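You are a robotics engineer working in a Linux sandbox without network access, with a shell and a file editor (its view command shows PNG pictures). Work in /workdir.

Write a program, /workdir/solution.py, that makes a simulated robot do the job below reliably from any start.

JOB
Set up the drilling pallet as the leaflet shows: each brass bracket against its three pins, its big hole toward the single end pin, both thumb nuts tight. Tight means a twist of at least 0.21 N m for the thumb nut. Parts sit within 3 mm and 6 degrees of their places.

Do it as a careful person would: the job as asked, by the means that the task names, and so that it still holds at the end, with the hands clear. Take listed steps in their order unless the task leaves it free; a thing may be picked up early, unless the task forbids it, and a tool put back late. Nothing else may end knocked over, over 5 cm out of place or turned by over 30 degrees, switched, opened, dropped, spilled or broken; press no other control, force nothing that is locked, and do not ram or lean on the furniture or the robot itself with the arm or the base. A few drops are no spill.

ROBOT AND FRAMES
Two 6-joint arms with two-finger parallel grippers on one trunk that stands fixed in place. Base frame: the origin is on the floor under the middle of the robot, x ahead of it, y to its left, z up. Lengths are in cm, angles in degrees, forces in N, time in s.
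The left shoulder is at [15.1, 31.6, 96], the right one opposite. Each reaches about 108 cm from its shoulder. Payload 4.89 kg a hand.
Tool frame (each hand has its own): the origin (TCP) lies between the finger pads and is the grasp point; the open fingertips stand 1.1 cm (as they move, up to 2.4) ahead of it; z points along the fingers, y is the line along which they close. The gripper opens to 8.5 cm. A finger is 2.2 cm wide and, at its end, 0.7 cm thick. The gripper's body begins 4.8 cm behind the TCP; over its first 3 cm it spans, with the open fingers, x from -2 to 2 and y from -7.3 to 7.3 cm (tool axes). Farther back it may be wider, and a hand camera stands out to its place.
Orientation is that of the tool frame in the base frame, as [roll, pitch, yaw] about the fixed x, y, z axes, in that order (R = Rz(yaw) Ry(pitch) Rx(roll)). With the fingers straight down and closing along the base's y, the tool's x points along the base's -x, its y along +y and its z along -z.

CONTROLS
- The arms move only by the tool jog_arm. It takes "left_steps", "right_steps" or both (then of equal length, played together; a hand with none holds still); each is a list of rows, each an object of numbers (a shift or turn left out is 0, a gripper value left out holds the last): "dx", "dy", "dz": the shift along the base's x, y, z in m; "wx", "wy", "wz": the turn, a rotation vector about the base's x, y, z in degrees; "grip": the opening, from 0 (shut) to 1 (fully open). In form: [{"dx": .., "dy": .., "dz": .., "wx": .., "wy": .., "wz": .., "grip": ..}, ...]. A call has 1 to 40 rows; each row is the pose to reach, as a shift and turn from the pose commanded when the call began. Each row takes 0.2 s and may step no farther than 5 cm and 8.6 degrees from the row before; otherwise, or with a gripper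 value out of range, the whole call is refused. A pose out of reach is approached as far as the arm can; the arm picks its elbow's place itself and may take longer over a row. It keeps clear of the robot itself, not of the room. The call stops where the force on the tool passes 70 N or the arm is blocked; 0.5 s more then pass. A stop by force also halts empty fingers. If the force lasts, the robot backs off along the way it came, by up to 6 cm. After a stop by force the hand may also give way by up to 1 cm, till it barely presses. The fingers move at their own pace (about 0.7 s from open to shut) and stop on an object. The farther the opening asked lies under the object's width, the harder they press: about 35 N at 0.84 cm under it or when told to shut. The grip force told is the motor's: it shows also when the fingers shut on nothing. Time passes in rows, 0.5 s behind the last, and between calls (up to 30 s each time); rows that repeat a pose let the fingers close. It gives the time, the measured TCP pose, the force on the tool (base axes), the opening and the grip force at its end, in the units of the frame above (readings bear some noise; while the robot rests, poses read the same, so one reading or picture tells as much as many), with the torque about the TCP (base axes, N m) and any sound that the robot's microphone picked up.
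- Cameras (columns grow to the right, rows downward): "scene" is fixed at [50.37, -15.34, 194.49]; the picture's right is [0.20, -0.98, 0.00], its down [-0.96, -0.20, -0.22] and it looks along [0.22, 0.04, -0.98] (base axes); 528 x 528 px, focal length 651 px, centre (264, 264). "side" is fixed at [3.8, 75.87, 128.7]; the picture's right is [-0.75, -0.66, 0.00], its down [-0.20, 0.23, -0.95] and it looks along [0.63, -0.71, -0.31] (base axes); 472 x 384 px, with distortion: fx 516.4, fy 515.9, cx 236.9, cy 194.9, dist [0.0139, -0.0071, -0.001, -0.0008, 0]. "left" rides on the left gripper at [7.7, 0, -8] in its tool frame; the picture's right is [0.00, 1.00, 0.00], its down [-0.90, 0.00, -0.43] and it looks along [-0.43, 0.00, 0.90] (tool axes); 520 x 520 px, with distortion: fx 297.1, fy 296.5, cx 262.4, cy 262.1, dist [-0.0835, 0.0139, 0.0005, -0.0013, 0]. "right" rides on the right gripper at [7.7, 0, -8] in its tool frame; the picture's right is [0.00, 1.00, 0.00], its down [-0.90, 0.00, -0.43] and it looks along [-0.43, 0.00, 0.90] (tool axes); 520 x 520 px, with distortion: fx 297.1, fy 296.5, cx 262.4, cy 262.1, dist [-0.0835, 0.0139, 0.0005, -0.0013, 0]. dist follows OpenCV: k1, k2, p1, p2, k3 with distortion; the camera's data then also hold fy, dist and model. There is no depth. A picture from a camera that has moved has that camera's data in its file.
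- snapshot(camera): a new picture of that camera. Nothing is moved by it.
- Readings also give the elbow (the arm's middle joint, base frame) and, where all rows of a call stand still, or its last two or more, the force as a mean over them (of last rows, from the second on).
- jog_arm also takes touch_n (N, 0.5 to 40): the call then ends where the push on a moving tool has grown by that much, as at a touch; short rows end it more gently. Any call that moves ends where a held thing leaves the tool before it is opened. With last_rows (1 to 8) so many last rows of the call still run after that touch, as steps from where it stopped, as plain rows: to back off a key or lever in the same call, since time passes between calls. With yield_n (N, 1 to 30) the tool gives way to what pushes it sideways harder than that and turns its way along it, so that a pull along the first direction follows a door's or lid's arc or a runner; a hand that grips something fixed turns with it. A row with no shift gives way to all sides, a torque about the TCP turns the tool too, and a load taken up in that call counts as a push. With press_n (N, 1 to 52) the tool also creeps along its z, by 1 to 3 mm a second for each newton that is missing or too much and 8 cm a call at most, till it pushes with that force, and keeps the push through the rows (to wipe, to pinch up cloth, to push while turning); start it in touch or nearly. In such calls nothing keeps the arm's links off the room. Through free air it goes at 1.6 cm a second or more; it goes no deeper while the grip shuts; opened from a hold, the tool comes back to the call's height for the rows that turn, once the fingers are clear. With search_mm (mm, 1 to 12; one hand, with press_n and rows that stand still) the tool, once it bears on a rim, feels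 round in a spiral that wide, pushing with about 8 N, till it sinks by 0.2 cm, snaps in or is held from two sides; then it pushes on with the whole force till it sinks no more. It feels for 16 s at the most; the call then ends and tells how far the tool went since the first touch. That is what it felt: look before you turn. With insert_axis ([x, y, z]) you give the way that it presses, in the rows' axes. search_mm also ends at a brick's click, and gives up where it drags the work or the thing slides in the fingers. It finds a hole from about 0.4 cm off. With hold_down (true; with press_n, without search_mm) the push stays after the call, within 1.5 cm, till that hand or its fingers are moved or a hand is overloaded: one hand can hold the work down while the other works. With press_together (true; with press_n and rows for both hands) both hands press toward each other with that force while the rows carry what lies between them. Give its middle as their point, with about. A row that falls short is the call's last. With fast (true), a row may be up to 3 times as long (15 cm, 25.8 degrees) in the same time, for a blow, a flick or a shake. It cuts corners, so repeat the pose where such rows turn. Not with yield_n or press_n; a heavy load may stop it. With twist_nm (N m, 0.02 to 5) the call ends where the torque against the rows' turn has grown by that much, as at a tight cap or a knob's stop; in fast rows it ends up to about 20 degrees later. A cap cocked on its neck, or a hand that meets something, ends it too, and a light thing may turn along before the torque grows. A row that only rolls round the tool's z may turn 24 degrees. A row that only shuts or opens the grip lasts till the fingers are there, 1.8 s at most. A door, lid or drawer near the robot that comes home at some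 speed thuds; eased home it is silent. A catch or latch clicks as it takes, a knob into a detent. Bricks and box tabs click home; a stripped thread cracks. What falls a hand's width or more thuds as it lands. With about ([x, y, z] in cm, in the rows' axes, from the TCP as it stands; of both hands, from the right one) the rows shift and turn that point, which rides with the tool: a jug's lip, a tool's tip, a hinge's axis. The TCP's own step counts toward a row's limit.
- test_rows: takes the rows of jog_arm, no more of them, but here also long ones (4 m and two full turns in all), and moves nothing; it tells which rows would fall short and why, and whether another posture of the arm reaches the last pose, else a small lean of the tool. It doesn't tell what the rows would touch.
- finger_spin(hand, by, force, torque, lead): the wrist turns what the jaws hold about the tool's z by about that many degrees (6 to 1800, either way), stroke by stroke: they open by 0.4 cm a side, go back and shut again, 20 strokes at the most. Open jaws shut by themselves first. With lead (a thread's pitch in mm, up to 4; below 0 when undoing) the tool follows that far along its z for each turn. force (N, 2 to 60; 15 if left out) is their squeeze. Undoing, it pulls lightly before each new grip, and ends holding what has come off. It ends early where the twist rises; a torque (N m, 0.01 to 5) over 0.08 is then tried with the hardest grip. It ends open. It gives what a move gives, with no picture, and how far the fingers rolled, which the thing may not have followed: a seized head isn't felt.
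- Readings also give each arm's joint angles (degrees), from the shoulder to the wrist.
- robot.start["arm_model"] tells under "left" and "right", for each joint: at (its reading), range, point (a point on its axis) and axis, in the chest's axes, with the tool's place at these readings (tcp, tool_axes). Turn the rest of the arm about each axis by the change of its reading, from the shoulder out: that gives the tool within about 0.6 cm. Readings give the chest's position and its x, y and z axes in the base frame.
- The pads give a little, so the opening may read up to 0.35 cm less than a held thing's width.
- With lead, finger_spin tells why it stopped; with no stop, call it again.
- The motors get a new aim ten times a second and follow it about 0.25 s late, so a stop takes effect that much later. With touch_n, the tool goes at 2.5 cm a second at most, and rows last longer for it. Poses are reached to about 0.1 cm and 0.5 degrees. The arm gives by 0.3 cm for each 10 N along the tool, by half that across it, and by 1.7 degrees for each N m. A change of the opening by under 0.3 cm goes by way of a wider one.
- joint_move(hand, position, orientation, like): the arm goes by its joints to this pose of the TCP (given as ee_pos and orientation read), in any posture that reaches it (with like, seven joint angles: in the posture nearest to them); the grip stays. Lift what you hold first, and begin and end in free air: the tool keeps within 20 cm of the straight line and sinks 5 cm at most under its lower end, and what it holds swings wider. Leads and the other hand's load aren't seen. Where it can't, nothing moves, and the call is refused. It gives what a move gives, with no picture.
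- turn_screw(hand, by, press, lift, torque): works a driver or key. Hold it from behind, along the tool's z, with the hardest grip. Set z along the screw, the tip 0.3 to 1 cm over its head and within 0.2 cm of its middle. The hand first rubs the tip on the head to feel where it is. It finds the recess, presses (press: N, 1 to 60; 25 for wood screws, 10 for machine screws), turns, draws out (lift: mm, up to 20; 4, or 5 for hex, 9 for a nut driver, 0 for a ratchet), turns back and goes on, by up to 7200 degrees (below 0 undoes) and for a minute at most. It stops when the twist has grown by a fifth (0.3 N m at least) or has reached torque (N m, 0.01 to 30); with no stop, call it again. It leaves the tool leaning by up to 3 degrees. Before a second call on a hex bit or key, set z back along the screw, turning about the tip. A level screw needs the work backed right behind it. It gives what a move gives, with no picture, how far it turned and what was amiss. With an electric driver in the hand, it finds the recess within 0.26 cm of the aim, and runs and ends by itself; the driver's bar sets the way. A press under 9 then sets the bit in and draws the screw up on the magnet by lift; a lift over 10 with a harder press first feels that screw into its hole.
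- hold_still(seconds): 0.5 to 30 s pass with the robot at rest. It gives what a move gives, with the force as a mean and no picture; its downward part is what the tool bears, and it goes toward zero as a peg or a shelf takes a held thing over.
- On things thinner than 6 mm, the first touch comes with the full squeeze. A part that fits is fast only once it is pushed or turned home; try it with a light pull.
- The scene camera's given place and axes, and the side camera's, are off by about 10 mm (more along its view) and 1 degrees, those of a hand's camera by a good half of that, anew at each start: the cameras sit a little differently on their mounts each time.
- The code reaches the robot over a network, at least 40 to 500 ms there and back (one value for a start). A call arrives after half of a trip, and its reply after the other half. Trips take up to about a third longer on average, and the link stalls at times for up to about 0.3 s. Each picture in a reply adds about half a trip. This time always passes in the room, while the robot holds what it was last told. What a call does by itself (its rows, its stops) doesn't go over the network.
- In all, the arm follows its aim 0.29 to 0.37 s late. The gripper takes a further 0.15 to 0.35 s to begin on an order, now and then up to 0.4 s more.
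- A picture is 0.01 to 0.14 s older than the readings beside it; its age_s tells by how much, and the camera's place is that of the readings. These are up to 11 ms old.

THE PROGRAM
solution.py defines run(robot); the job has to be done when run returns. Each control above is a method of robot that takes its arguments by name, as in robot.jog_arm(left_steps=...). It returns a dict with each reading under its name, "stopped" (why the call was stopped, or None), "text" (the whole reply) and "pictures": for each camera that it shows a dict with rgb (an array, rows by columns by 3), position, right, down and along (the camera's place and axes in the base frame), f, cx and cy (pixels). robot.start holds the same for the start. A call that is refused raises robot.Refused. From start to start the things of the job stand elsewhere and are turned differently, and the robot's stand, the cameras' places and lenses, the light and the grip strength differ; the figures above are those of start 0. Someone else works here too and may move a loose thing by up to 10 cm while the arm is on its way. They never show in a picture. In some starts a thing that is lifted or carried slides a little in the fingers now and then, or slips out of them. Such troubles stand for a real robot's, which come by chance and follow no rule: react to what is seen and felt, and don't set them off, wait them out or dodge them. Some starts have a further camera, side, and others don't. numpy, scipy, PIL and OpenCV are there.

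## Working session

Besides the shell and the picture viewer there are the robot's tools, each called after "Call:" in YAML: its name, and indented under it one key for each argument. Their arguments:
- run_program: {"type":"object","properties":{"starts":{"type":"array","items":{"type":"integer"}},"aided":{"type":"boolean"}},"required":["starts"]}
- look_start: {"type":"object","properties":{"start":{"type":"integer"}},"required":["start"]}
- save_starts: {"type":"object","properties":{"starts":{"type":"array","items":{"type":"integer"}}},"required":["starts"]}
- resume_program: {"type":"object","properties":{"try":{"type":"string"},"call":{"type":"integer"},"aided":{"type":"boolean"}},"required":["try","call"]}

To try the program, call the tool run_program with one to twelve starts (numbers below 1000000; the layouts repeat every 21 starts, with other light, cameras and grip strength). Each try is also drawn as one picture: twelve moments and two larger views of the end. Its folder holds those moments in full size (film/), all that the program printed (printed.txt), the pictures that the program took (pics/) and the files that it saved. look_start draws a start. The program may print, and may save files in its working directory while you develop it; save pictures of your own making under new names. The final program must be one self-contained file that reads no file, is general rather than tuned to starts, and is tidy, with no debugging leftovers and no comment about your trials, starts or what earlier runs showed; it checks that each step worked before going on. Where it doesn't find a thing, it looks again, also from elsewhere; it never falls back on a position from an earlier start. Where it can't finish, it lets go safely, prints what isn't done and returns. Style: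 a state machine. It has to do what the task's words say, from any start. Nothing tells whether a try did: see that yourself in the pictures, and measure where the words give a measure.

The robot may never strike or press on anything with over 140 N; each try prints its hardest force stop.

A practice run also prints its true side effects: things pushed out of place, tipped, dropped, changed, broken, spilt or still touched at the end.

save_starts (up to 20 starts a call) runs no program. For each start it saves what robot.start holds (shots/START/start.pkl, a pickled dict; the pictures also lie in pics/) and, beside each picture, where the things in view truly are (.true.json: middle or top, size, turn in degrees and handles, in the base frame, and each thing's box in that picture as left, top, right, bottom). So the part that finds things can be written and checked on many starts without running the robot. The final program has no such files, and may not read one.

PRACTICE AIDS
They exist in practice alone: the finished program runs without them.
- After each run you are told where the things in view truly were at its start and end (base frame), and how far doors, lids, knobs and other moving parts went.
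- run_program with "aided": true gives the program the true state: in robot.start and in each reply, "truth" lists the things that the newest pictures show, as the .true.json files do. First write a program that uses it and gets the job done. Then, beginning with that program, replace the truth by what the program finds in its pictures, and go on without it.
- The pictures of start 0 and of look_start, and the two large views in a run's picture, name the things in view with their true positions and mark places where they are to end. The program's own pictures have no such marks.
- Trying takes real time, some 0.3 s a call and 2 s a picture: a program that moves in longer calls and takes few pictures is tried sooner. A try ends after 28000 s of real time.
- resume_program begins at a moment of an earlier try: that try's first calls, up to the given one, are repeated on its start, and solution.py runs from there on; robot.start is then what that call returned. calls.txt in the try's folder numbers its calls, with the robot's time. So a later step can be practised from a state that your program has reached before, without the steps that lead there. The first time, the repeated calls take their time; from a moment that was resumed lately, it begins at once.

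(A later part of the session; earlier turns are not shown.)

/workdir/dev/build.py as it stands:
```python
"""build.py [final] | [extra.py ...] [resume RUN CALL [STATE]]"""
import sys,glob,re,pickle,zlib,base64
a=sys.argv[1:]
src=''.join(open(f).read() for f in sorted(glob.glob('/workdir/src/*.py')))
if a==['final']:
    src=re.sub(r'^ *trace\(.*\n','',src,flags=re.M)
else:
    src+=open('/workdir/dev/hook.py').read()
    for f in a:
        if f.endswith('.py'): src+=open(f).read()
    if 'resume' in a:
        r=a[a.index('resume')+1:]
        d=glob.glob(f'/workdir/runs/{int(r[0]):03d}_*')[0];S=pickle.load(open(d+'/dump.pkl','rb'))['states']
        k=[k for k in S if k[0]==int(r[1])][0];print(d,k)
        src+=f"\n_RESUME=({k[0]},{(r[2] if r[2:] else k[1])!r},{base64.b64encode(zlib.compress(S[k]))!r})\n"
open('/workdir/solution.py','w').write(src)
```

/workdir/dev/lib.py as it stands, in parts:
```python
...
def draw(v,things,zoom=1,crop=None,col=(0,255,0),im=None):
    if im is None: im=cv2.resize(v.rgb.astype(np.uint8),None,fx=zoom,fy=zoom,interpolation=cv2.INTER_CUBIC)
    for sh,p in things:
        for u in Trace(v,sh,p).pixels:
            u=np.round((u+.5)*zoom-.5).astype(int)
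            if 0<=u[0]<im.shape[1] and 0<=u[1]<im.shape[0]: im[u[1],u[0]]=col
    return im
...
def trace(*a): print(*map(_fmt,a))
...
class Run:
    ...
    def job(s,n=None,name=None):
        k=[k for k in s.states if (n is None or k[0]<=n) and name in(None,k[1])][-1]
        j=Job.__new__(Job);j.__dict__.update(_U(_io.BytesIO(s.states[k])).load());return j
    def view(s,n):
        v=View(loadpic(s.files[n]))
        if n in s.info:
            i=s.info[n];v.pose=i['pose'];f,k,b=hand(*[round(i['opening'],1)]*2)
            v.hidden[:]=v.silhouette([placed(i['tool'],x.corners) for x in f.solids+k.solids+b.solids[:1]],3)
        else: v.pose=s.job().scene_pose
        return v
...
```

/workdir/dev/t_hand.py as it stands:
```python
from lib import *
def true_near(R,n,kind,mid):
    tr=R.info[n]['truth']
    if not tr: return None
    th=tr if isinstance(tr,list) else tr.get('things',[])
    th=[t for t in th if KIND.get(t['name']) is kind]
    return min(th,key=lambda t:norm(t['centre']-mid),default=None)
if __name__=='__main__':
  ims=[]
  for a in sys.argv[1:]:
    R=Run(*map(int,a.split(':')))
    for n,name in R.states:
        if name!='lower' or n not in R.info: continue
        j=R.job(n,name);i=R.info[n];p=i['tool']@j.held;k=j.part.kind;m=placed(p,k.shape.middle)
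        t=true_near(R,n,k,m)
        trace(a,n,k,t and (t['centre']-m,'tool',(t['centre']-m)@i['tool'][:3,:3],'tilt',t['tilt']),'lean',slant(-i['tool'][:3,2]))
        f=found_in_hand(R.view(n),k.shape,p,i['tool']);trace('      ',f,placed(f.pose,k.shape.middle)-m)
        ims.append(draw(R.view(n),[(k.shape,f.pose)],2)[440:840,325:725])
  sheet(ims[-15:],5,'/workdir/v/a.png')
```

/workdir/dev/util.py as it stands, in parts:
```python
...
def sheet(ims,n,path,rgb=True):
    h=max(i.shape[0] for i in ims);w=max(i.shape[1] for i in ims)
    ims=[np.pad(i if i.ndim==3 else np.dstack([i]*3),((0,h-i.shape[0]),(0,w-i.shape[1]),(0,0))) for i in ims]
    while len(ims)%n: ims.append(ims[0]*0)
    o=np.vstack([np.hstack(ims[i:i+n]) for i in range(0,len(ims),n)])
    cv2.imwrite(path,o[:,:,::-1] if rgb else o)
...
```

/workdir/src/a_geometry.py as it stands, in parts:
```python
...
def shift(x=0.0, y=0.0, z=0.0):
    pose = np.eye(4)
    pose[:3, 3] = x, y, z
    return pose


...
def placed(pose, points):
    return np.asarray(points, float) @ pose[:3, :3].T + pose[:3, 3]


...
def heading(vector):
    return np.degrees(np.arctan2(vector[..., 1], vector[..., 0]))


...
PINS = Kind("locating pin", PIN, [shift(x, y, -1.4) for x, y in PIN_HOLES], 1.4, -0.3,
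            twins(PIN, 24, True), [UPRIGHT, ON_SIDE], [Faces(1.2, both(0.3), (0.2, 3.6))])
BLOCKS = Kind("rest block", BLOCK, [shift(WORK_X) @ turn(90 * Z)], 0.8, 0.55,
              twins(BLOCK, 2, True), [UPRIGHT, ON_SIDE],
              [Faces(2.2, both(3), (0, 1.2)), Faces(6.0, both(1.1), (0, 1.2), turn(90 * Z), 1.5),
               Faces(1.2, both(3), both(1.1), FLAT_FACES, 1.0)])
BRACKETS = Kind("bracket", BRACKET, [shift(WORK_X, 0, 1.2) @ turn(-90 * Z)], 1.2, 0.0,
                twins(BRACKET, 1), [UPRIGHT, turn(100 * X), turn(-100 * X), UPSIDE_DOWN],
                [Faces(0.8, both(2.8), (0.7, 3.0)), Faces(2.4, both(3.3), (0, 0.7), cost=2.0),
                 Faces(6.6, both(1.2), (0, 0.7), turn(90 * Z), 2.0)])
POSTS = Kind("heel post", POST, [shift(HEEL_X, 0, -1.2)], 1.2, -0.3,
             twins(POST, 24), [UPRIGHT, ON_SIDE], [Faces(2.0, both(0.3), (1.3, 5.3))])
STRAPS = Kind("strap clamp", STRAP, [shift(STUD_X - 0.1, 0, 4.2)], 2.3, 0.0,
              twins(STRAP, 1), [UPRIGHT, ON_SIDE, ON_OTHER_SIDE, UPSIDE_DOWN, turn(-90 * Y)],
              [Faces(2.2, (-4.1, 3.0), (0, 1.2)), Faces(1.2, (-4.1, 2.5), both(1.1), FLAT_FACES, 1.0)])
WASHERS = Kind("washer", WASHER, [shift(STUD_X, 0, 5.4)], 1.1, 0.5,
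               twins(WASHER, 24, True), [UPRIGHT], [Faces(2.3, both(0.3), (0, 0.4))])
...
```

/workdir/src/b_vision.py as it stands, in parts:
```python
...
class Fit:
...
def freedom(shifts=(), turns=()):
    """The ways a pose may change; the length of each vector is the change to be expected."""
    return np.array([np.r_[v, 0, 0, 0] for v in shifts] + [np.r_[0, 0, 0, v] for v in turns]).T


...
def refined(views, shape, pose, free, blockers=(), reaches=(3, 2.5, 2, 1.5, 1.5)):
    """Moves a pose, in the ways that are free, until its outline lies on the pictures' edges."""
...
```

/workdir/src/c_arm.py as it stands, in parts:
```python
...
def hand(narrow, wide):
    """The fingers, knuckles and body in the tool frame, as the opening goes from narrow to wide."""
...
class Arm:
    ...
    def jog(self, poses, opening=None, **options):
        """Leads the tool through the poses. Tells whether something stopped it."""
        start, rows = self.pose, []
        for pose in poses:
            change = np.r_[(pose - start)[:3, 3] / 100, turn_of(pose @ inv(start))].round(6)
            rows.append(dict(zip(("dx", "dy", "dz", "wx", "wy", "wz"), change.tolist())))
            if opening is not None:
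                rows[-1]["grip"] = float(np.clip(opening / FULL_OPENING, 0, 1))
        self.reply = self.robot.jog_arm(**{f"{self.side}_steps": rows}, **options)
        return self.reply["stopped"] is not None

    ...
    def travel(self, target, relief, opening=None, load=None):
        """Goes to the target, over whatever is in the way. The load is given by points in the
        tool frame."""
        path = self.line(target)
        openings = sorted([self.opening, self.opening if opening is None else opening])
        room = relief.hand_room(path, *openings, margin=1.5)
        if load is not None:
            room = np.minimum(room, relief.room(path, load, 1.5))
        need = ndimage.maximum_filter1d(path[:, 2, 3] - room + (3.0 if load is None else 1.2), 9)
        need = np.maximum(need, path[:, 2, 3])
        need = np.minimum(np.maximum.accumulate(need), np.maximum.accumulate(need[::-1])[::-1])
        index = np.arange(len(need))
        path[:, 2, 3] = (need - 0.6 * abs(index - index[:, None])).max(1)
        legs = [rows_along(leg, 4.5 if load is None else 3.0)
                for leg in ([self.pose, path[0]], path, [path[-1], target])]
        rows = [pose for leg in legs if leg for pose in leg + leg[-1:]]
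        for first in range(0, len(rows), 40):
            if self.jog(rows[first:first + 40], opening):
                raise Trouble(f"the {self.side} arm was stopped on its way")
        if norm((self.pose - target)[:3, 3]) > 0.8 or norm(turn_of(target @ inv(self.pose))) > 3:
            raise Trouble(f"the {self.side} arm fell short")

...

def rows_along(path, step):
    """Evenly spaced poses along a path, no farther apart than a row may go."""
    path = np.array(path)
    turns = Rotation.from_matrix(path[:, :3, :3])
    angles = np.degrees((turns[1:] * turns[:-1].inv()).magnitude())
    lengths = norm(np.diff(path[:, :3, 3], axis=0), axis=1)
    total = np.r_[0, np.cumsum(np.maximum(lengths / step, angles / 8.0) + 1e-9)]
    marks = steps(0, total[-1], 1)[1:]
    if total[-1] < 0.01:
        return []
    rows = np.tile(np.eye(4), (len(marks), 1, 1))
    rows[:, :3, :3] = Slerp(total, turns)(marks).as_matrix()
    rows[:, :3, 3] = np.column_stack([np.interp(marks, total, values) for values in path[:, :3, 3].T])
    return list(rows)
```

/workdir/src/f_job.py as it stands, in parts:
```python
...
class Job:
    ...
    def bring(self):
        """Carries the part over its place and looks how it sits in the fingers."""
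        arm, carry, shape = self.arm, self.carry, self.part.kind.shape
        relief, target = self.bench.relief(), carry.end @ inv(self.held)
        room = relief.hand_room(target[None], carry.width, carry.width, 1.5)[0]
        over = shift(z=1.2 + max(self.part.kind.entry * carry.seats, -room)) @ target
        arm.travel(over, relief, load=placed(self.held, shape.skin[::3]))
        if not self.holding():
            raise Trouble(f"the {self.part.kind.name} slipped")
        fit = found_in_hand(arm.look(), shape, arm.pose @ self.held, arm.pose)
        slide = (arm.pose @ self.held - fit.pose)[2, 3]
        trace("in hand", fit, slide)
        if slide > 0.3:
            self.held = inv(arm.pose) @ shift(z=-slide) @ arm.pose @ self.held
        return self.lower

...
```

View /workdir/start0/pics/000_scene.png

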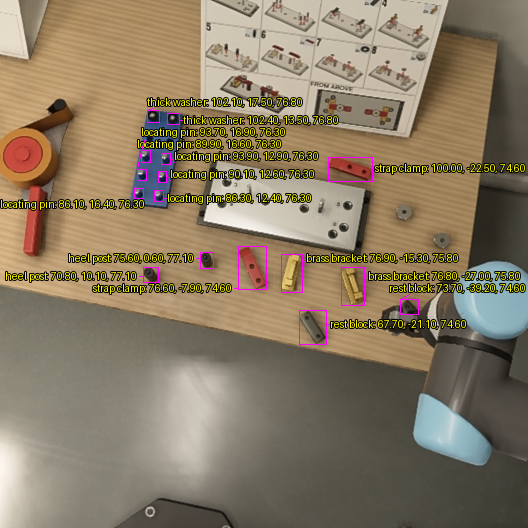

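```bash
cd /workdir/dev && python3 t_hand.py 11:0 11:3 11:13; ./lg 11 3 | tail -30; ./lg 11 13 | tail
```

```text
11:0 27 locating pin [[ 0.027  0.179 -0.689] tool [0.065 0.024 0.709] tilt 0] lean 19.80
       <(91.55,-23.38,75.95 y74.9 t0.3) e0.65 h0.00 c1.00 v0.64 S0.65> [-0.024  0.01  -1.441]
11:3 27 locating pin [[-0.013 -0.087  0.013] tool [-0.08  -0.035 -0.014] tilt 0] lean 0.32
       <(86.59,-28.43,75.46 y-74.7 t0.3) e0.53 h0.00 c1.00 v0.60 S0.53> [-0.029 -0.018 -1.924]
11:3 39 locating pin [[0.01  0.077 0.013] tool [-0.077  0.01  -0.014] tilt 1] lean 0.14
       <(82.38,-28.38,75.64 y74.7 t0.2) e0.67 h0.00 c1.00 v0.48 S0.67> [-0.017  0.    -1.642]
11:3 54 locating pin [[ 0.06  -0.089 -1.107] tool [ 0.02  -0.066  1.11 ] tilt 4] lean 5.20
       <(80.43,-26.58,75.89 y-15.2 t0.1) e0.38 h0.00 c0.93 v0.62 S0.38> [-0.004  0.031 -2.021]
 15 39s spot [ 83.35 -46.62  75.03] 1 thumb nut <(83.27,-46.47,74.03 y-0.0 t0.0) e0.69 h0.85 c0.90 v1.00 S0.69>
 15 39s spot [ 88.34 -38.34  75.03] 1 rest block <(88.39,-38.24,74.03 y50.0 t0.0) e0.88 h0.67 c0.81 v1.00 S0.88>
 15 39s spot [ 96.49 -32.84  75.03] 0 None <(0.00,0.00,0.00 y0.0 t0.0) e0.00 h0.00 c0.00 v0.00 S0.00>
 17 44s spot [ 96.49 -32.84  75.03] 1 strap clamp <(96.56,-32.97,74.03 y-78.9 t0.0) e0.93 h0.87 c0.89 v1.00 S0.93>
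 17 44s spot [ 67.42 -30.61  75.03] 1 bracket <(67.38,-30.54,74.03 y70.8 t0.0) e0.62 h0.00 c0.87 v1.00 S0.62>
 19 50s spot [ 67.42 -30.61  75.03] 2 bracket <(67.38,-30.67,74.03 y69.4 t0.0) e0.63 h0.80 c0.86 v1.00 S0.63>
 19 50s spot [ 98.13 -24.96  75.03] 3 strap clamp <(98.09,-24.91,74.03 y-167.9 t0.0) e0.83 h0.79 c0.85 v1.00 S0.83>
 19 50s spot [ 99.82 -15.64  75.03] 3 heel post <(99.03,-15.79,74.03 y-0.1 t0.0) e0.61 h0.00 c0.82 v1.00 S0.61>
 19 50s spot [ 68.86 -13.81  75.03] 3 bracket <(68.88,-13.77,74.03 y3.9 t0.0) e0.75 h0.67 c0.77 v1.00 S0.73>
 19 50s spot [96.29 -4.58 75.03] 3 rest block <(96.51,-4.54,74.03 y115.0 t0.0) e0.71 h0.64 c0.65 v1.00 S0.63>
 19 50s spot [90.47  4.67 75.03] 1 heel post <(90.08,4.20,74.03 y0.1 t0.0) e0.68 h0.00 c0.84 v1.00 S0.68>
 21 66s CARRY locating pin right 0.77 True 1.20 (75.41,9.24,74.43 y12.2 t0.0) (86.67,-28.34,74.83 y-75.2 t0.0) tool (75.52,9.30,78.73 y-152.8 t180.0) (86.70,-28.46,79.13 y104.8 t180.0)
 23 73s aim <(75.40,9.11,74.43 y27.2 t0.0) e0.79 h0.00 c0.64 v0.70 S0.70> 0.14
 27 85s in hand <(86.67,-28.57,77.41 y-74.7 t2.5) e0.71 h0.00 c1.00 v0.16 S0.37> [-0.17  0.   -0.02] [ 0.   -2.46 -0.  ]
 29 88s over [0.02 0.03 1.74] [-0.32  0.02 -0.05]
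 30 91s in [ 0.   0.1 -0. ]
 33 94s left <(86.65,-28.22,74.83 y-75.2 t0.0) e0.63 h0.00 c1.00 v0.67 S0.63> 0.12
 33 94s CARRY locating pin right 0.86 True 1.20 (79.11,10.06,74.43 y12.2 t0.0) (82.27,-28.33,74.83 y74.8 t0.0) tool (79.00,10.01,78.73 y-152.8 t180.0) (82.24,-28.45,79.13 y-105.2 t180.0)
 35 101s aim <(79.09,9.98,74.43 y27.2 t0.0) e0.72 h0.00 c0.58 v0.70 S0.60> 0.09
 39 112s in hand <(82.43,-28.23,77.31 y74.7 t2.2) e0.80 h0.00 c1.00 v0.14 S0.38> [-0.16 -0.   -0.03] [ 0.   -2.33 -0.  ]
 43 118s over [ 0.   -0.04  1.65] [-0.12 -0.07 -0.15]
 44 121s in [ 0.01 -0.1  -0.  ]
 47 124s left <(82.28,-28.38,74.83 y74.8 t0.0) e0.66 h0.00 c1.00 v0.66 S0.66> 0.05
 47 124s CARRY locating pin right 1.38 True 1.20 (82.79,10.83,74.43 y12.2 t0.0) (80.55,-26.50,74.83 y-15.2 t0.0) tool (82.40,10.63,78.81 y-152.8 t175.0) (80.13,-26.39,79.21 y164.8 t175.0)
 49 131s aim <(82.78,10.77,74.43 y27.2 t0.0) e0.64 h0.00 c0.54 v0.69 S0.51> 0.06
 54 143s in hand <(80.52,-26.64,77.95 y-15.2 t0.6) e0.14 h0.00 c0.88 v0.11 S0.05> [-0.09 -0.   -0.04] [ 0.   -0.52  0.  ]
 55 145s over [0.17 0.   2.39] [-0.19  0.05 -0.17]
 56 147s in [0.1  0.05 1.09]
 57 153s SEARCHED [-0.19  0.06  1.04]
 57 153s !! TROUBLE the locating pin does not go in
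                 ~~~~~~~~~~~~~~~~~~^^^^^^^^^^^^^^^^^^^^^^^^^^^^^^^^^^^^^^^^^^^
  File "solution.py", line 1607, in call
    r = getattr(s._r, name)(**kw); _G["n"] += 1; _G["t"] = r.get("time", _G["t"])
           ~~~~~~~~~~~~^^
Refused: row 1 steps farther than a row can; nothing moved
```

View /workdir/v/a.png

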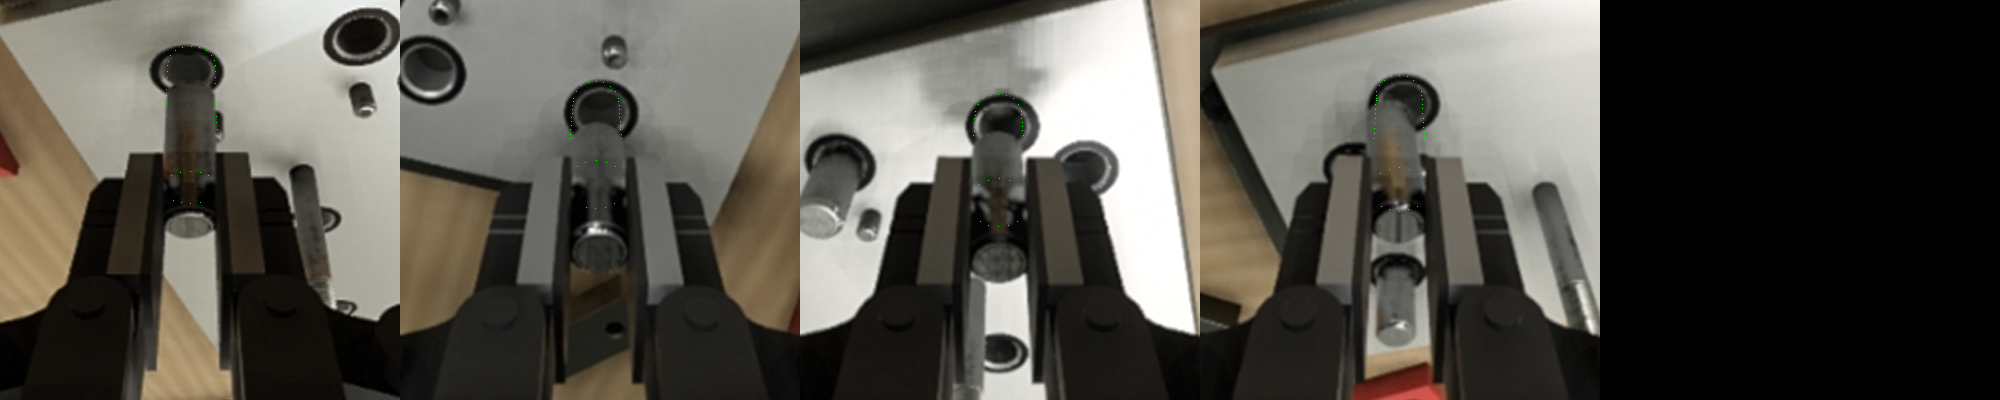

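```bash
cd /workdir/dev && cat > t_h2.py <<'EOF'
from lib import *
from t_hand import true_near
ims=[]
for a in sys.argv[1:]:
    R=Run(*map(int,a.split(':')))
    for n,name in R.states:
        if name!='lower' or n not in R.info: continue
        j=R.job(n,name);i=R.info[n];p=i['tool']@j.held;k=j.part.kind;m=placed(p,k.shape.middle)
        t=true_near(R,n,k,m)
        trace(a,n,k,t and (t['centre']-m))
        v=R.view(n); v.hidden[:]=0
        w=j.carry.width+0.1
        bl=[(hand(w,w)[0],i['tool'])]
        out=[]
        for s in np.arange(-0.2,2.0,0.1):
            f=refined([v],k.shape,shift(z=-s)@p,freedom((0.05*X,0.05*Y,0.05*Z),(1*X,1*Y,1*Z)),bl,(2.5,2,1.5))
            out.append(f"{placed(f.pose,k.shape.middle)[2]-m[2]:.2f}:{f.edges:.2f}")
        print(' '.join(out))
        ims.append(draw(v,[(k.shape,shift(*(t['centre']-m))@p)],4)[880:1480,850:1250])
sheet(ims,4,'/workdir/v/a.png')
EOF
python3 t_h2.py 11:0 11:3
```

```text
11:0 27 locating pin [ 0.027  0.179 -0.689]
0.19:0.65 0.11:0.61 0.02:0.58 -0.11:0.59 -0.21:0.67 -0.30:0.60 -0.37:0.62 -0.56:0.56 -0.60:0.62 -0.65:0.61 -0.80:0.51 -0.88:0.51 -1.03:0.63 -1.14:0.64 -1.19:0.68 -1.27:0.71 -1.42:0.63 -1.49:0.58 -1.57:0.56 -1.69:0.57 -1.83:0.59 -1.89:0.63
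11:3 27 locating pin [-0.013 -0.087  0.013]
0.21:0.62 0.11:0.67 -0.01:0.59 -0.09:0.60 -0.21:0.46 -0.29:0.44 -0.39:0.45 -0.51:0.42 -0.60:0.42 -0.70:0.48 -0.81:0.48 -0.90:0.50 -1.02:0.62 -1.09:0.62 -1.21:0.57 -1.31:0.54 -1.41:0.56 -1.50:0.57 -1.58:0.52 -1.73:0.56 -1.82:0.58 -1.90:0.57
11:3 39 locating pin [0.01  0.077 0.013]
0.22:0.68 0.11:0.62 -0.02:0.65 -0.08:0.63 -0.21:0.53 -0.31:0.55 -0.39:0.57 -0.51:0.56 -0.59:0.57 -0.72:0.58 -0.79:0.61 -0.94:0.68 -1.03:0.67 -1.10:0.67 -1.20:0.67 -1.29:0.66 -1.39:0.57 -1.50:0.59 -1.61:0.63 -1.71:0.65 -1.79:0.61 -1.88:0.60
11:3 54 locating pin [ 0.06  -0.089 -1.107]
0.17:0.49 0.11:0.52 0.03:0.53 -0.09:0.49 -0.20:0.46 -0.34:0.47 -0.41:0.46 -0.47:0.47 -0.59:0.39 -0.73:0.45 -0.79:0.47 -0.87:0.46 -1.04:0.47 -1.10:0.47 -1.17:0.47 -1.33:0.37 -1.42:0.41 -1.51:0.46 -1.59:0.48 -1.69:0.41 -1.79:0.46 -1.93:0.47
```

View /workdir/v/a.png

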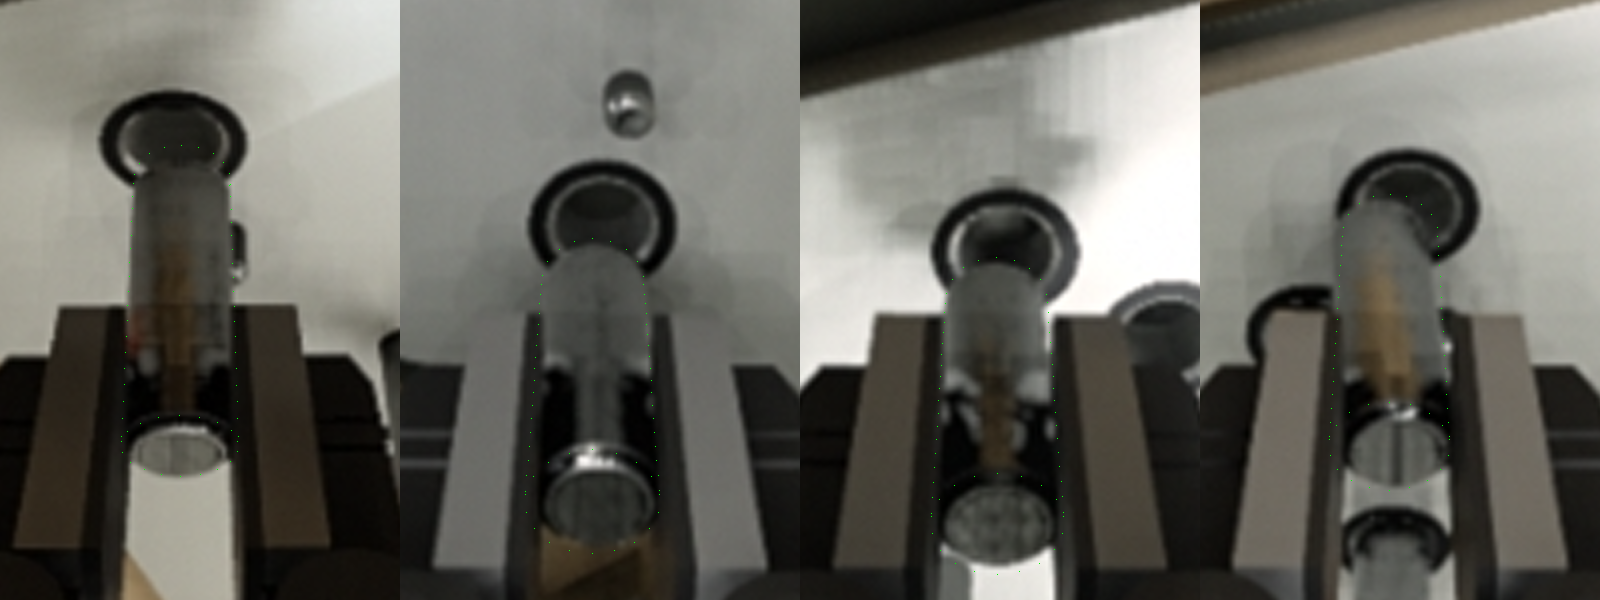

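```bash
cd /workdir && dev/lg 11 3 55 58; dev/lg 11 0 27 34; python3 - <<'EOF'
import re
p='/workdir/src/c_arm.py'; s=open(p).read()
s=s.replace('''        start, rows = self.pose, []
        for pose in poses:
''','''        start, rows = self.pose, []
        for pose in rows_along([start, poses[0]], 4.8, 8.4)[:-1] + list(poses):
''')
s=s.replace('''        for first in range(0, len(rows), 40):
            if self.jog(rows[first:first + 40], opening):''','''        for first in range(0, len(rows), 38):
            if self.jog(rows[first:first + 38], opening):''')
s=s.replace('def rows_along(path, step):','def rows_along(path, step, angle=8.0):').replace('angles / 8.0','angles / angle')
open(p,'w').write(s)
EOF
cat > dev/aid.py <<'EOF'

_KIND={'locating pin':PINS,'rest block':BLOCKS,'brass bracket':BRACKETS,'heel post':POSTS,'strap clamp':STRAPS,'thick washer':WASHERS}
def found_in_hand(view, shape, pose, tool):
    tr=_G["truth"]; th=tr if isinstance(tr,list) else tr.get('things',[])
    m=placed(pose,shape.middle)
    th=[t for t in th if t['name'] in _KIND and _KIND[t['name']].shape is shape and norm(t['centre']-m)<3]
    if not th: return Fit(pose)
    t=min(th,key=lambda t:norm(t['centre']-m))
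    trace("TRUE in hand", t['name'], t['centre']-m, 'tool', (t['centre']-m)@tool[:3,:3], 'tilt', t['tilt'], 'yaw', t['yaw'], heading(pose[:3,0]))
    return Fit(shift(*(t['centre']-m))@pose)
EOF
python3 dev/build.py dev/aid.py; free -m; nproc
```

```text
 55 145s   .jog_ r 5 {'touch_n': 6} [80.38 -26.39 81.60] F [-0.10 0.10 -1.50] T [0.01 0.05 0.00] o 1.23 ST 5 : touch
 55 145s over [0.17 0.   2.39] [-0.19  0.05 -0.17]
 56 147s   .jog_ r 10 {'touch_n': 6} [80.31 -26.35 80.30] F [-0.10 0.80 -1.80] T [0.04 -0.03 0.04] o 1.14 ST 7 : touch
 56 147s in [0.1  0.05 1.09]
 57 153s   .jog_ r 3 {'press_n': 8, 'search_mm': 4, 'insert_axis': [0, 0, -1]} [79.95 -26.30 80.24] F [0.40 0.20 0.50] T [0.03 0.04 0.04] o 1.14 ST 3 : it sank and bears again, or is held from two sides; the commanded pose is now the measured one 
 57 153s SEARCHED [-0.19  0.06  1.04]
 57 153s !! TROUBLE the locating pin does not go in
 58 153s   .snap right
 27 80s   .snap right
 27 80s in hand <(91.59,-23.37,77.13 y74.9 t0.3) e0.68 h0.00 c1.00 v0.39 S0.68> [ 0.07 -0.    0.25] [ 0.   -0.22  0.  ]
 27 80s == lower
 28 82s   .jog_ r 4 {'touch_n': 6} [91.49 -24.06 81.37] F [-0.10 0.30 0.70] T [0.01 0.02 0.02] o 1.16 ST 4 : touch
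 28 82s over [-0.    0.06  2.01] [ 0.39 -0.1  -0.09]
 29 83s   .jog_ r 9 {'touch_n': 6} [91.48 -24.09 81.35] F [-0.60 -0.80 -0.30] T [-0.04 0.00 0.00] o 1.16 ST 3 : touch
 29 83s in [-0.01  0.02  1.98]
 30 87s   .jog_ r 3 {'press_n': 8, 'search_mm': 4, 'insert_axis': [0, 0, -1]} [91.45 -24.25 79.98] F [-0.80 0.00 1.10] T [0.03 -0.01 0.00] o 1.16 ST 3 : it sank and bears again, or is held from two sides; the commanded pose is now the measured one 
 30 87s SEARCHED [-0.   -0.1   0.62]
 30 87s !! TROUBLE the locating pin does not go in
 31 87s   .snap right
 32 87s   .snap scene
               total        used        free      shared  buff/cache   available
Mem:            3984         349        3515          13         339        3635
Swap:              0           0           0
2
```

```bash
cd /workdir && python3 - <<'EOF'
p='/workdir/src/f_job.py'; s=open(p).read()
s=s.replace("self.held = inv(arm.pose) @ shift(z=-slide) @ arm.pose @ self.held","self.held = inv(arm.pose) @ fit.pose")
open(p,'w').write(s)
EOF
python3 dev/build.py dev/aid.py; (while true; do free -m | sed -n 2p; sleep 30; done > /tmp/mem.txt 2>&1 &)
```

```text
(no output)
```

Call:
run_program:
  starts: [0,3,13]
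  aided: true

```text
start 0: the program did not end by itself; ended at 387 s after 178 calls; force stops 0; side effects: none; picture: runs/012_start0/film.png
truly, at the start (base frame, cm): locating pin middle [86.1, 16.4, 76.3], turned -86.0 degrees; locating pin middle [89.9, 16.6, 76.3], turned -86.0 degrees; locating pin middle [93.7, 16.9, 76.3], turned -86.0 degrees; heel post middle [75.6, 0.6, 77.1], turned 161.0 degrees; rest block middle [67.7, -21.1, 74.6], turned -47.0 degrees; brass bracket middle [76.9, -15.3, 75.8], turned -94.0 degrees; strap clamp middle [100.0, -22.5, 74.6], turned -99.0 degrees; thick washer middle [102.1, 17.5, 76.8], turned -86.0 degrees; locating pin middle [86.3, 12.4, 76.3], turned -86.0 degrees; locating pin middle [90.1, 12.6, 76.3], turned -86.0 degrees; locating pin middle [93.9, 12.9, 76.3], turned -86.0 degrees; heel post middle [70.8, 10.1, 77.1], turned -160.0 degrees; rest block middle [73.7, -39.2, 74.6], turned 144.0 degrees; brass bracket middle [76.8, -27.0, 75.8], turned -63.0 degrees; strap clamp middle [76.6, -7.9, 74.6], turned -144.0 degrees; thick washer middle [102.4, 13.5, 76.8], turned -86.0 degrees
truly, at the end (base frame, cm): locating pin middle [86.1, 16.4, 76.3], turned -86.0 degrees; locating pin middle [89.9, 16.6, 76.3], turned -86.0 degrees; locating pin middle [93.6, 16.9, 76.3], turned -86.0 degrees; heel post middle [75.6, 0.6, 77.1], turned 161.0 degrees; rest block middle [67.7, -21.1, 74.6], turned -47.0 degrees; brass bracket middle [76.9, -15.3, 75.8], turned -94.0 degrees; strap clamp middle [100.0, -22.5, 74.6], turned -99.0 degrees; thick washer middle [102.1, 17.5, 76.8], turned -86.0 degrees; locating pin middle [87.3, -23.4, 76.7], turned -45.0 degrees; locating pin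 middle [91.7, -23.3, 76.7], turned -45.0 degrees; locating pin middle [85.6, -21.5, 76.7], turned -120.0 degrees; heel post middle [70.8, 10.1, 77.1], turned -160.0 degrees; rest block middle [73.7, -39.2, 74.6], turned 144.0 degrees; brass bracket middle [76.8, -27.0, 75.8], turned -63.0 degrees; strap clamp middle [76.6, -7.9, 74.6], turned -144.0 degrees; thick washer middle [102.4, 13.5, 76.8], turned -86.0 degrees
the locating pin is not where it was
the locating pin is not where it was
the locating pin is not where it was
the locating pin is not where it was
the locating pin is not where it was
the locating pin is not where it was
the locating pin is not where it was
the locating pin is not where it was
the locating pin is not where it was
the locating pin is not where it was

start 3: the program ran to its end; ended at 456 s after 192 calls; force stops 0; side effects: none; picture: runs/012_start3/film.png
truly, at the start (base frame, cm): locating pin middle [74.6, 13.1, 76.3], turned -78.0 degrees; locating pin middle [78.3, 13.9, 76.3], turned -78.0 degrees; locating pin middle [82.0, 14.7, 76.3], turned -78.0 degrees; heel post middle [89.8, 4.1, 77.1], turned 170.0 degrees; rest block middle [88.3, -38.3, 74.6], turned 141.0 degrees; brass bracket middle [68.9, -13.8, 75.8], turned -86.0 degrees; strap clamp middle [96.6, -32.9, 74.6], turned 101.0 degrees; thick washer middle [90.3, 16.5, 76.8], turned -78.0 degrees; locating pin middle [75.5, 9.2, 76.3], turned -78.0 degrees; locating pin middle [79.2, 10.0, 76.3], turned -78.0 degrees; locating pin middle [82.9, 10.8, 76.3], turned -78.0 degrees; heel post middle [99.0, -15.8, 77.1], turned 100.0 degrees; rest block middle [96.5, -4.4, 74.6], turned 26.0 degrees; brass bracket middle [67.4, -30.6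, 75.8], turned -20.0 degrees; strap clamp middle [98.1, -24.9, 74.6], turned 12.0 degrees; thick washer middle [91.2, 12.6, 76.8], turned -78.0 degrees
truly, at the end (base frame, cm): locating pin middle [74.6, 13.1, 76.3], turned -78.0 degrees; locating pin middle [78.3, 13.9, 76.3], turned -78.0 degrees; locating pin middle [82.0, 14.7, 76.3], turned -78.0 degrees; heel post middle [89.8, 4.1, 77.1], turned 170.0 degrees; rest block middle [88.3, -38.3, 74.6], turned 141.0 degrees; brass bracket middle [68.9, -13.8, 75.8], turned -86.0 degrees; strap clamp middle [96.6, -32.9, 74.6], turned 101.0 degrees; thick washer middle [90.3, 16.5, 76.8], turned -78.0 degrees; locating pin middle [80.6, -26.5, 76.7], turned -120.0 degrees; locating pin middle [86.7, -28.3, 76.7], turned -14.0 degrees; locating pin middle [82.3, -28.3, 76.7], turned -29.0 degrees; heel post middle [99.0, -15.8, 77.1], turned 100.0 degrees; rest block middle [96.5, -4.4, 74.6], turned 26.0 degrees; brass bracket middle [67.4, -30.6, 75.8], turned -20.0 degrees; strap clamp middle [98.1, -24.9, 74.6], turned 12.0 degrees; thick washer middle [91.2, 12.6, 76.8], turned -78.0 degrees
the locating pin is not where it was
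the locating pin is not where it was
the locating pin is not where it was
the locating pin is not where it was
the locating pin is not where it was
the locating pin is not where it was
the locating pin is not where it was
the locating pin is not where it was
the locating pin is not where it was
the locating pin is not where it was
the locating pin is not where it was
the locating pin is not where it was
the locating pin is not where it was
calls 192 time 454.8 cpu 190

start 13: the program ran to its end; ended at 639 s after 218 calls; force stops 0; side effects: none; picture: runs/012_start13/film.png
truly, at the start (base frame, cm): locating pin middle [74.8, 17.6, 76.3], turned -90.0 degrees; locating pin middle [78.6, 17.6, 76.3], turned -90.0 degrees; locating pin middle [82.4, 17.6, 76.3], turned -90.0 degrees; heel post middle [70.3, 22.1, 77.1], turned -61.0 degrees; rest block middle [67.3, 2.3, 74.6], turned -119.0 degrees; brass bracket middle [71.6, -17.0, 75.8], turned -89.0 degrees; strap clamp middle [83.3, -33.6, 74.6], turned -163.0 degrees; thick washer middle [90.9, 17.6, 76.8], turned -90.0 degrees; locating pin middle [74.8, 13.6, 76.3], turned -90.0 degrees; locating pin middle [78.6, 13.6, 76.3], turned -90.0 degrees; locating pin middle [82.4, 13.6, 76.3], turned -90.0 degrees; heel post middle [68.8, 12.5, 77.1], turned 122.0 degrees; rest block middle [63.9, -22.9, 74.6], turned 126.0 degrees; brass bracket middle [72.8, -21.2, 75.8], turned -91.0 degrees; strap clamp middle [72.2, -30.7, 74.6], turned 17.0 degrees; thick washer middle [90.9, 13.6, 76.8], turned -90.0 degrees
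truly, at the end (base frame, cm): locating pin middle [74.8, 17.6, 76.3], turned -90.0 degrees; locating pin middle [78.6, 17.6, 76.3], turned -90.0 degrees; locating pin middle [82.4, 17.6, 76.3], turned -90.0 degrees; heel post middle [70.3, 22.1, 77.1], turned -61.0 degrees; rest block middle [67.3, 2.3, 74.6], turned -119.0 degrees; brass bracket middle [71.6, -17.0, 75.8], turned -89.0 degrees; strap clamp middle [83.3, -33.6, 74.6], turned -163.0 degrees; thick washer middle [90.9, 17.6, 76.8], turned -90.0 degrees; locating pin middle [86.7, -23.3, 76.7], turned 164.0 degrees; locating pin middle [72.0, -3.4, 74.6], turned 9.0 degrees; locating pin middle [82.3, -23.3, 76.7], turned -45.0 degrees; heel post middle [68.8, 12.5, 77.1], turned 122.0 degrees; rest block middle [63.9, -22.9, 74.6], turned 126.0 degrees; brass bracket middle [72.8, -21.2, 75.8], turned -91.0 degrees; strap clamp middle [72.2, -30.7, 74.6], turned 17.0 degrees; thick washer middle [90.9, 13.6, 76.8], turned -90.0 degrees
the locating pin is not where it was
the right arm was stopped on its way
the locating pin is not where it was
the locating pin is not where it was
the locating pin is not where it was
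the locating pin is not where it was
the locating pin is not where it was
the locating pin is not where it was
the locating pin is not where it was
the locating pin is not where it was
the locating pin is not where it was
the locating pin is not where it was
the locating pin is not where it was
calls 218 time 637.7 cpu 248
```

```bash
cd /workdir; cat /tmp/mem.txt | awk '{printf "%s ", $3}'; echo; dev/lg 12 3 | grep -v spot | sed -n 1,34p; echo; dev/lg 12 13 | grep -v spot | sed -n 1,45p; tail -3 runs/012_start0/log.txt; tail runs/012_start0/printed.txt
```

```text
350 721 864 1401 1678 1864 2055 2214 2438 2612 2748 2930 3167 3423 3581 3788 3938 2781 2929 2955 1668 1745 1750 1804 1881 1865 1885 1980 1989 454 326 327 
 13 29s calibrated right [8 5 8 7 7] 0.14 (84.51,-16.49,76.24 y90.0 t0.0)
 19 60s CARRY locating pin right 0.88 True 1.20 (79.10,9.88,74.44 y12.3 t0.0) (86.70,-28.32,74.84 y90.0 t0.0) tool (78.99,9.82,78.74 y-152.7 t180.0) (86.70,-28.44,79.14 y-90.0 t180.0)
 21 69s aim <(79.05,9.98,74.44 y27.3 t0.0) e0.74 h0.00 c0.57 v0.69 S0.61> 0.11
 25 80s TRUE in hand locating pin [ 0.07  0.08 -0.06] tool [-0.08 -0.07  0.06] tilt 0 yaw -15.00 90.10
 25 80s in hand <(86.61,-28.30,77.10 y90.1 t0.3) e0.00 h0.00 c0.00 v0.00 S0.00> 0.06
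 27 83s over [-0.02  0.03  1.72] [0.1  0.4  0.12]
 28 85s in [ 0.01 -0.09  1.24]
 29 93s SEARCHED [-0.01 -0.22 -0.02]
 32 96s left <(86.65,-28.48,74.84 y90.0 t0.0) e0.70 h0.00 c1.00 v0.67 S0.70> 0.17
 32 96s CARRY locating pin right 1.32 True 1.20 (82.79,10.61,74.44 y12.3 t0.0) (82.30,-28.32,74.84 y75.0 t0.0) tool (82.51,10.46,78.83 y-152.7 t175.0) (82.22,-28.61,79.23 y-105.0 t175.0)
 34 103s aim <(82.80,10.87,74.44 y27.3 t0.0) e0.55 h0.00 c0.53 v0.69 S0.44> 0.27
 38 113s TRUE in hand locating pin [ 0.04  0.01 -0.12] tool [-0.01 -0.04  0.12] tilt 0 yaw -30.00 74.92
 38 113s in hand <(82.49,-28.21,77.20 y74.9 t0.3) e0.00 h0.00 c0.00 v0.00 S0.00> 0.12
 40 117s over [0.04 0.01 1.73] [ 0.26 -0.17  0.01]
 41 119s in [ 0.01 -0.03  1.19]
 42 126s SEARCHED [-0.03 -0.05  0.03]
 45 130s left <(82.24,-28.51,74.84 y75.0 t0.0) e0.76 h0.00 c1.00 v0.66 S0.76> 0.21
 45 130s CARRY locating pin right 2.01 True 1.20 (86.76,11.55,74.44 y12.3 t0.0) (80.58,-26.49,74.84 y-15.0 t0.0) tool (86.14,11.24,78.94 y-152.7 t165.0) (79.91,-26.31,79.34 y165.0 t165.0)
 47 136s aim <(86.59,11.54,74.44 y27.3 t0.0) e0.20 h0.00 c0.05 v0.69 S0.09> 0.18
 47 136s !! TROUBLE the locating pin is not where it was
 56 154s CARRY locating pin right 0.68 True 1.20 (75.43,9.14,74.44 y12.5 t0.0) (80.58,-26.49,74.84 y-15.0 t0.0) tool (75.32,9.09,78.74 y-152.5 t180.0) (80.46,-26.46,79.14 y165.0 t180.0)
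 58 161s aim <(75.32,9.08,74.44 y27.5 t0.0) e0.62 h0.00 c0.60 v0.69 S0.53> 0.13
 62 171s TRUE in hand locating pin [ 0.17 -0.08 -0.06] tool [-0.19 -0.04  0.06] tilt 0 yaw -120.00 -14.60
 62 171s in hand <(80.69,-26.60,78.50 y-14.6 t0.4) e0.00 h0.00 c0.00 v0.00 S0.00> 0.06
 64 175s over [ 0.03 -0.01  1.66] [ 0.22  0.04 -0.08]
 65 177s in [0.01 0.02 1.34]
 66 181s SEARCHED [-0.17  0.01  0.01]
 69 184s left <(80.49,-26.46,74.84 y-15.0 t0.0) e0.64 h0.00 c1.00 v0.67 S0.64> 0.10
 69 184s CARRY locating pin right 0.79 True 1.20 (79.16,9.96,74.44 y12.5 t0.0) (88.44,-6.49,74.84 y-0.0 t0.0) tool (79.16,9.96,78.74 y-152.5 t180.0) (88.44,-6.49,79.14 y180.0 t180.0)
 71 189s aim <(79.02,9.92,74.44 y27.5 t0.0) e0.27 h0.00 c0.09 v0.69 S0.12> 0.14
 71 189s !! TROUBLE the locating pin is not where it was
 80 207s CARRY locating pin right 0.80 True 1.20 (79.17,10.02,74.44 y12.3 t0.0) (88.44,-6.49,74.84 y-0.0 t0.0) tool (79.17,10.02,78.74 y-152.7 t180.0) (88.44,-6.49,79.14 y180.0 t180.0)
 82 213s aim <(78.74,9.75,74.44 y27.3 t0.0) e0.28 h0.00 c0.18 v0.70 S0.15> 0.51
 82 213s !! TROUBLE the locating pin is not where it was

 13 35s calibrated right [8 5 7 8 7] 0.12 (84.51,-11.51,76.22 y90.1 t0.0)
 32 110s calibrated left [8 8 7 8 6] 0.12 (84.49,-11.52,76.26 y90.2 t0.0)
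 38 133s    cpu 6.02
 44 163s    cpu 5.51
 44 163s    cpu 6.36
 50 203s    cpu 12.34
 50 203s    cpu 8.97
 50 203s CARRY locating pin right 1.49 True 1.20 (82.40,13.50,74.42 y-0.0 t0.0) (82.34,-23.34,74.82 y75.1 t0.0) tool (81.95,13.25,78.87 y-150.0 t170.0) (82.21,-23.83,79.27 y-104.9 t170.0)
 53 222s aim <(82.24,13.56,74.42 y30.0 t0.0) e0.70 h0.00 c0.53 v0.69 S0.56> 0.17
 58 235s TRUE in hand locating pin [0.03 0.18 0.02] tool [-0.18  0.01  0.01] tilt 1 yaw -45.00 75.17
 58 235s in hand <(82.31,-23.20,77.40 y75.2 t0.2) e0.00 h0.00 c0.00 v0.00 S0.00> -0.02
 63 244s over [0.03 0.02 1.67] [-0.05 -0.19  0.03]
 64 246s in [0.05 0.04 1.38]
 65 252s SEARCHED [-0.09 -0.19 -0.04]
 68 256s left <(82.23,-23.44,74.82 y75.1 t0.0) e0.73 h0.00 c1.00 v0.66 S0.73> 0.15
 68 256s CARRY locating pin right 2.21 True 1.20 (86.51,13.60,74.42 y-0.0 t0.0) (86.74,-23.33,74.82 y75.1 t0.0) tool (85.98,13.29,78.95 y-150.0 t160.0) (86.58,-23.93,79.35 y-104.9 t160.0)
 70 262s aim <(86.28,13.47,74.42 y30.0 t0.0) e0.15 h0.00 c0.01 v0.69 S0.06> 0.26
 70 262s !! TROUBLE the locating pin is not where it was
 79 281s CARRY locating pin right 0.89 True 1.20 (78.55,13.42,74.42 y-0.1 t0.0) (86.74,-23.33,74.82 y-74.9 t0.0) tool (78.50,13.39,78.81 y-150.1 t175.0) (86.72,-23.27,79.21 y105.1 t175.0)
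 81 288s aim <(78.50,13.57,74.42 y30.0 t0.0) e0.59 h0.00 c0.56 v0.69 S0.48> 0.17
 84 298s !! TROUBLE the right arm was stopped on its way
 91 310s CARRY locating pin right 0.78 True 1.20 (74.73,13.45,74.42 y-0.1 t0.0) (86.74,-23.33,74.82 y-74.9 t0.0) tool (74.84,13.51,78.72 y-150.1 t180.0) (86.77,-23.45,79.12 y105.1 t180.0)
 93 318s aim <(74.69,13.57,74.42 y29.9 t0.0) e0.51 h0.00 c0.61 v0.69 S0.44> 0.13
 97 330s TRUE in hand locating pin [ 0.1  -0.14 -0.03] tool [-0.16  0.06  0.03] tilt 0 yaw 165.00 -74.70
 97 330s in hand <(86.70,-23.40,77.40 y-74.7 t0.1) e0.00 h0.00 c0.00 v0.00 S0.00> 0.03
101 337s over [-0.01  0.04  1.68] [-0.03  0.1  -0.33]
102 339s in [-0.03  0.14  1.22]
103 343s SEARCHED [-0.06  0.14 -0.03]
106 347s left <(86.71,-23.16,74.82 y-74.9 t0.0) e0.67 h0.00 c1.00 v0.67 S0.67> 0.17
106 347s CARRY locating pin right 1.52 True 1.20 (82.31,13.51,74.42 y-0.1 t0.0) (80.61,-21.52,74.82 y-14.9 t0.0) tool (81.76,13.20,78.87 y-150.1 t170.0) (80.00,-21.35,79.27 y165.1 t170.0)
108 354s aim <(82.05,13.41,74.42 y29.9 t0.0) e0.17 h0.00 c0.05 v0.69 S0.07> 0.28
108 354s !! TROUBLE the locating pin is not where it was
117 373s CARRY locating pin right 1.54 True 1.20 (82.35,13.58,74.42 y-0.0 t0.0) (80.61,-21.52,74.82 y-14.9 t0.0) tool (81.80,13.26,78.87 y-150.0 t170.0) (80.00,-21.35,79.27 y165.1 t170.0)
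119 379s aim <(81.99,13.36,74.42 y30.0 t0.0) e0.20 h0.00 c0.05 v0.69 S0.09> 0.41
119 379s !! TROUBLE the locating pin is not where it was
128 400s CARRY locating pin right 1.54 True 1.20 (82.34,13.58,74.42 y-0.0 t0.0) (80.61,-21.52,74.82 y-14.9 t0.0) tool (81.79,13.26,78.87 y-150.0 t170.0) (80.00,-21.35,79.27 y165.1 t170.0)
128 400s    cpu 122.33
130 405s aim <(82.12,13.45,74.42 y30.0 t0.0) e0.19 h0.00 c0.04 v0.69 S0.08> 0.25
130 405s !! TROUBLE the locating pin is not where it was
139 426s CARRY locating pin right 1.53 True 1.20 (82.36,13.52,74.42 y0.0 t0.0) (80.61,-21.52,74.82 y-14.9 t0.0) tool (81.81,13.21,78.87 y-150.0 t170.0) (80.00,-21.35,79.27 y165.1 t170.0)
141 434s aim <(81.99,13.35,74.42 y30.0 t0.0) e0.17 h0.00 c0.06 v0.69 S0.08> 0.41
141 434s !! TROUBLE the locating pin is not where it was
150 455s CARRY locating pin right 1.54 True 1.20 (82.35,13.58,74.42 y0.1 t0.0) (80.61,-21.52,74.82 y-14.9 t0.0) tool (81.80,13.26,78.87 y-149.9 t170.0) (80.00,-21.35,79.27 y165.1 t170.0)
152 462s aim <(81.77,13.24,74.42 y30.1 t0.0) e0.19 h0.00 c0.06 v0.69 S0.08> 0.67
152 462s !! TROUBLE the locating pin is not where it was
178 386s   .snap scene
178 386s == identify
178 386s == read_rack
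the locating pin is not where it was
the locating pin is not where it was
the locating pin is not where it was
the locating pin is not where it was
the locating pin is not where it was
the locating pin is not where it was
the locating pin is not where it was
the locating pin is not where it was
the locating pin is not where it was
the locating pin is not where it was
```

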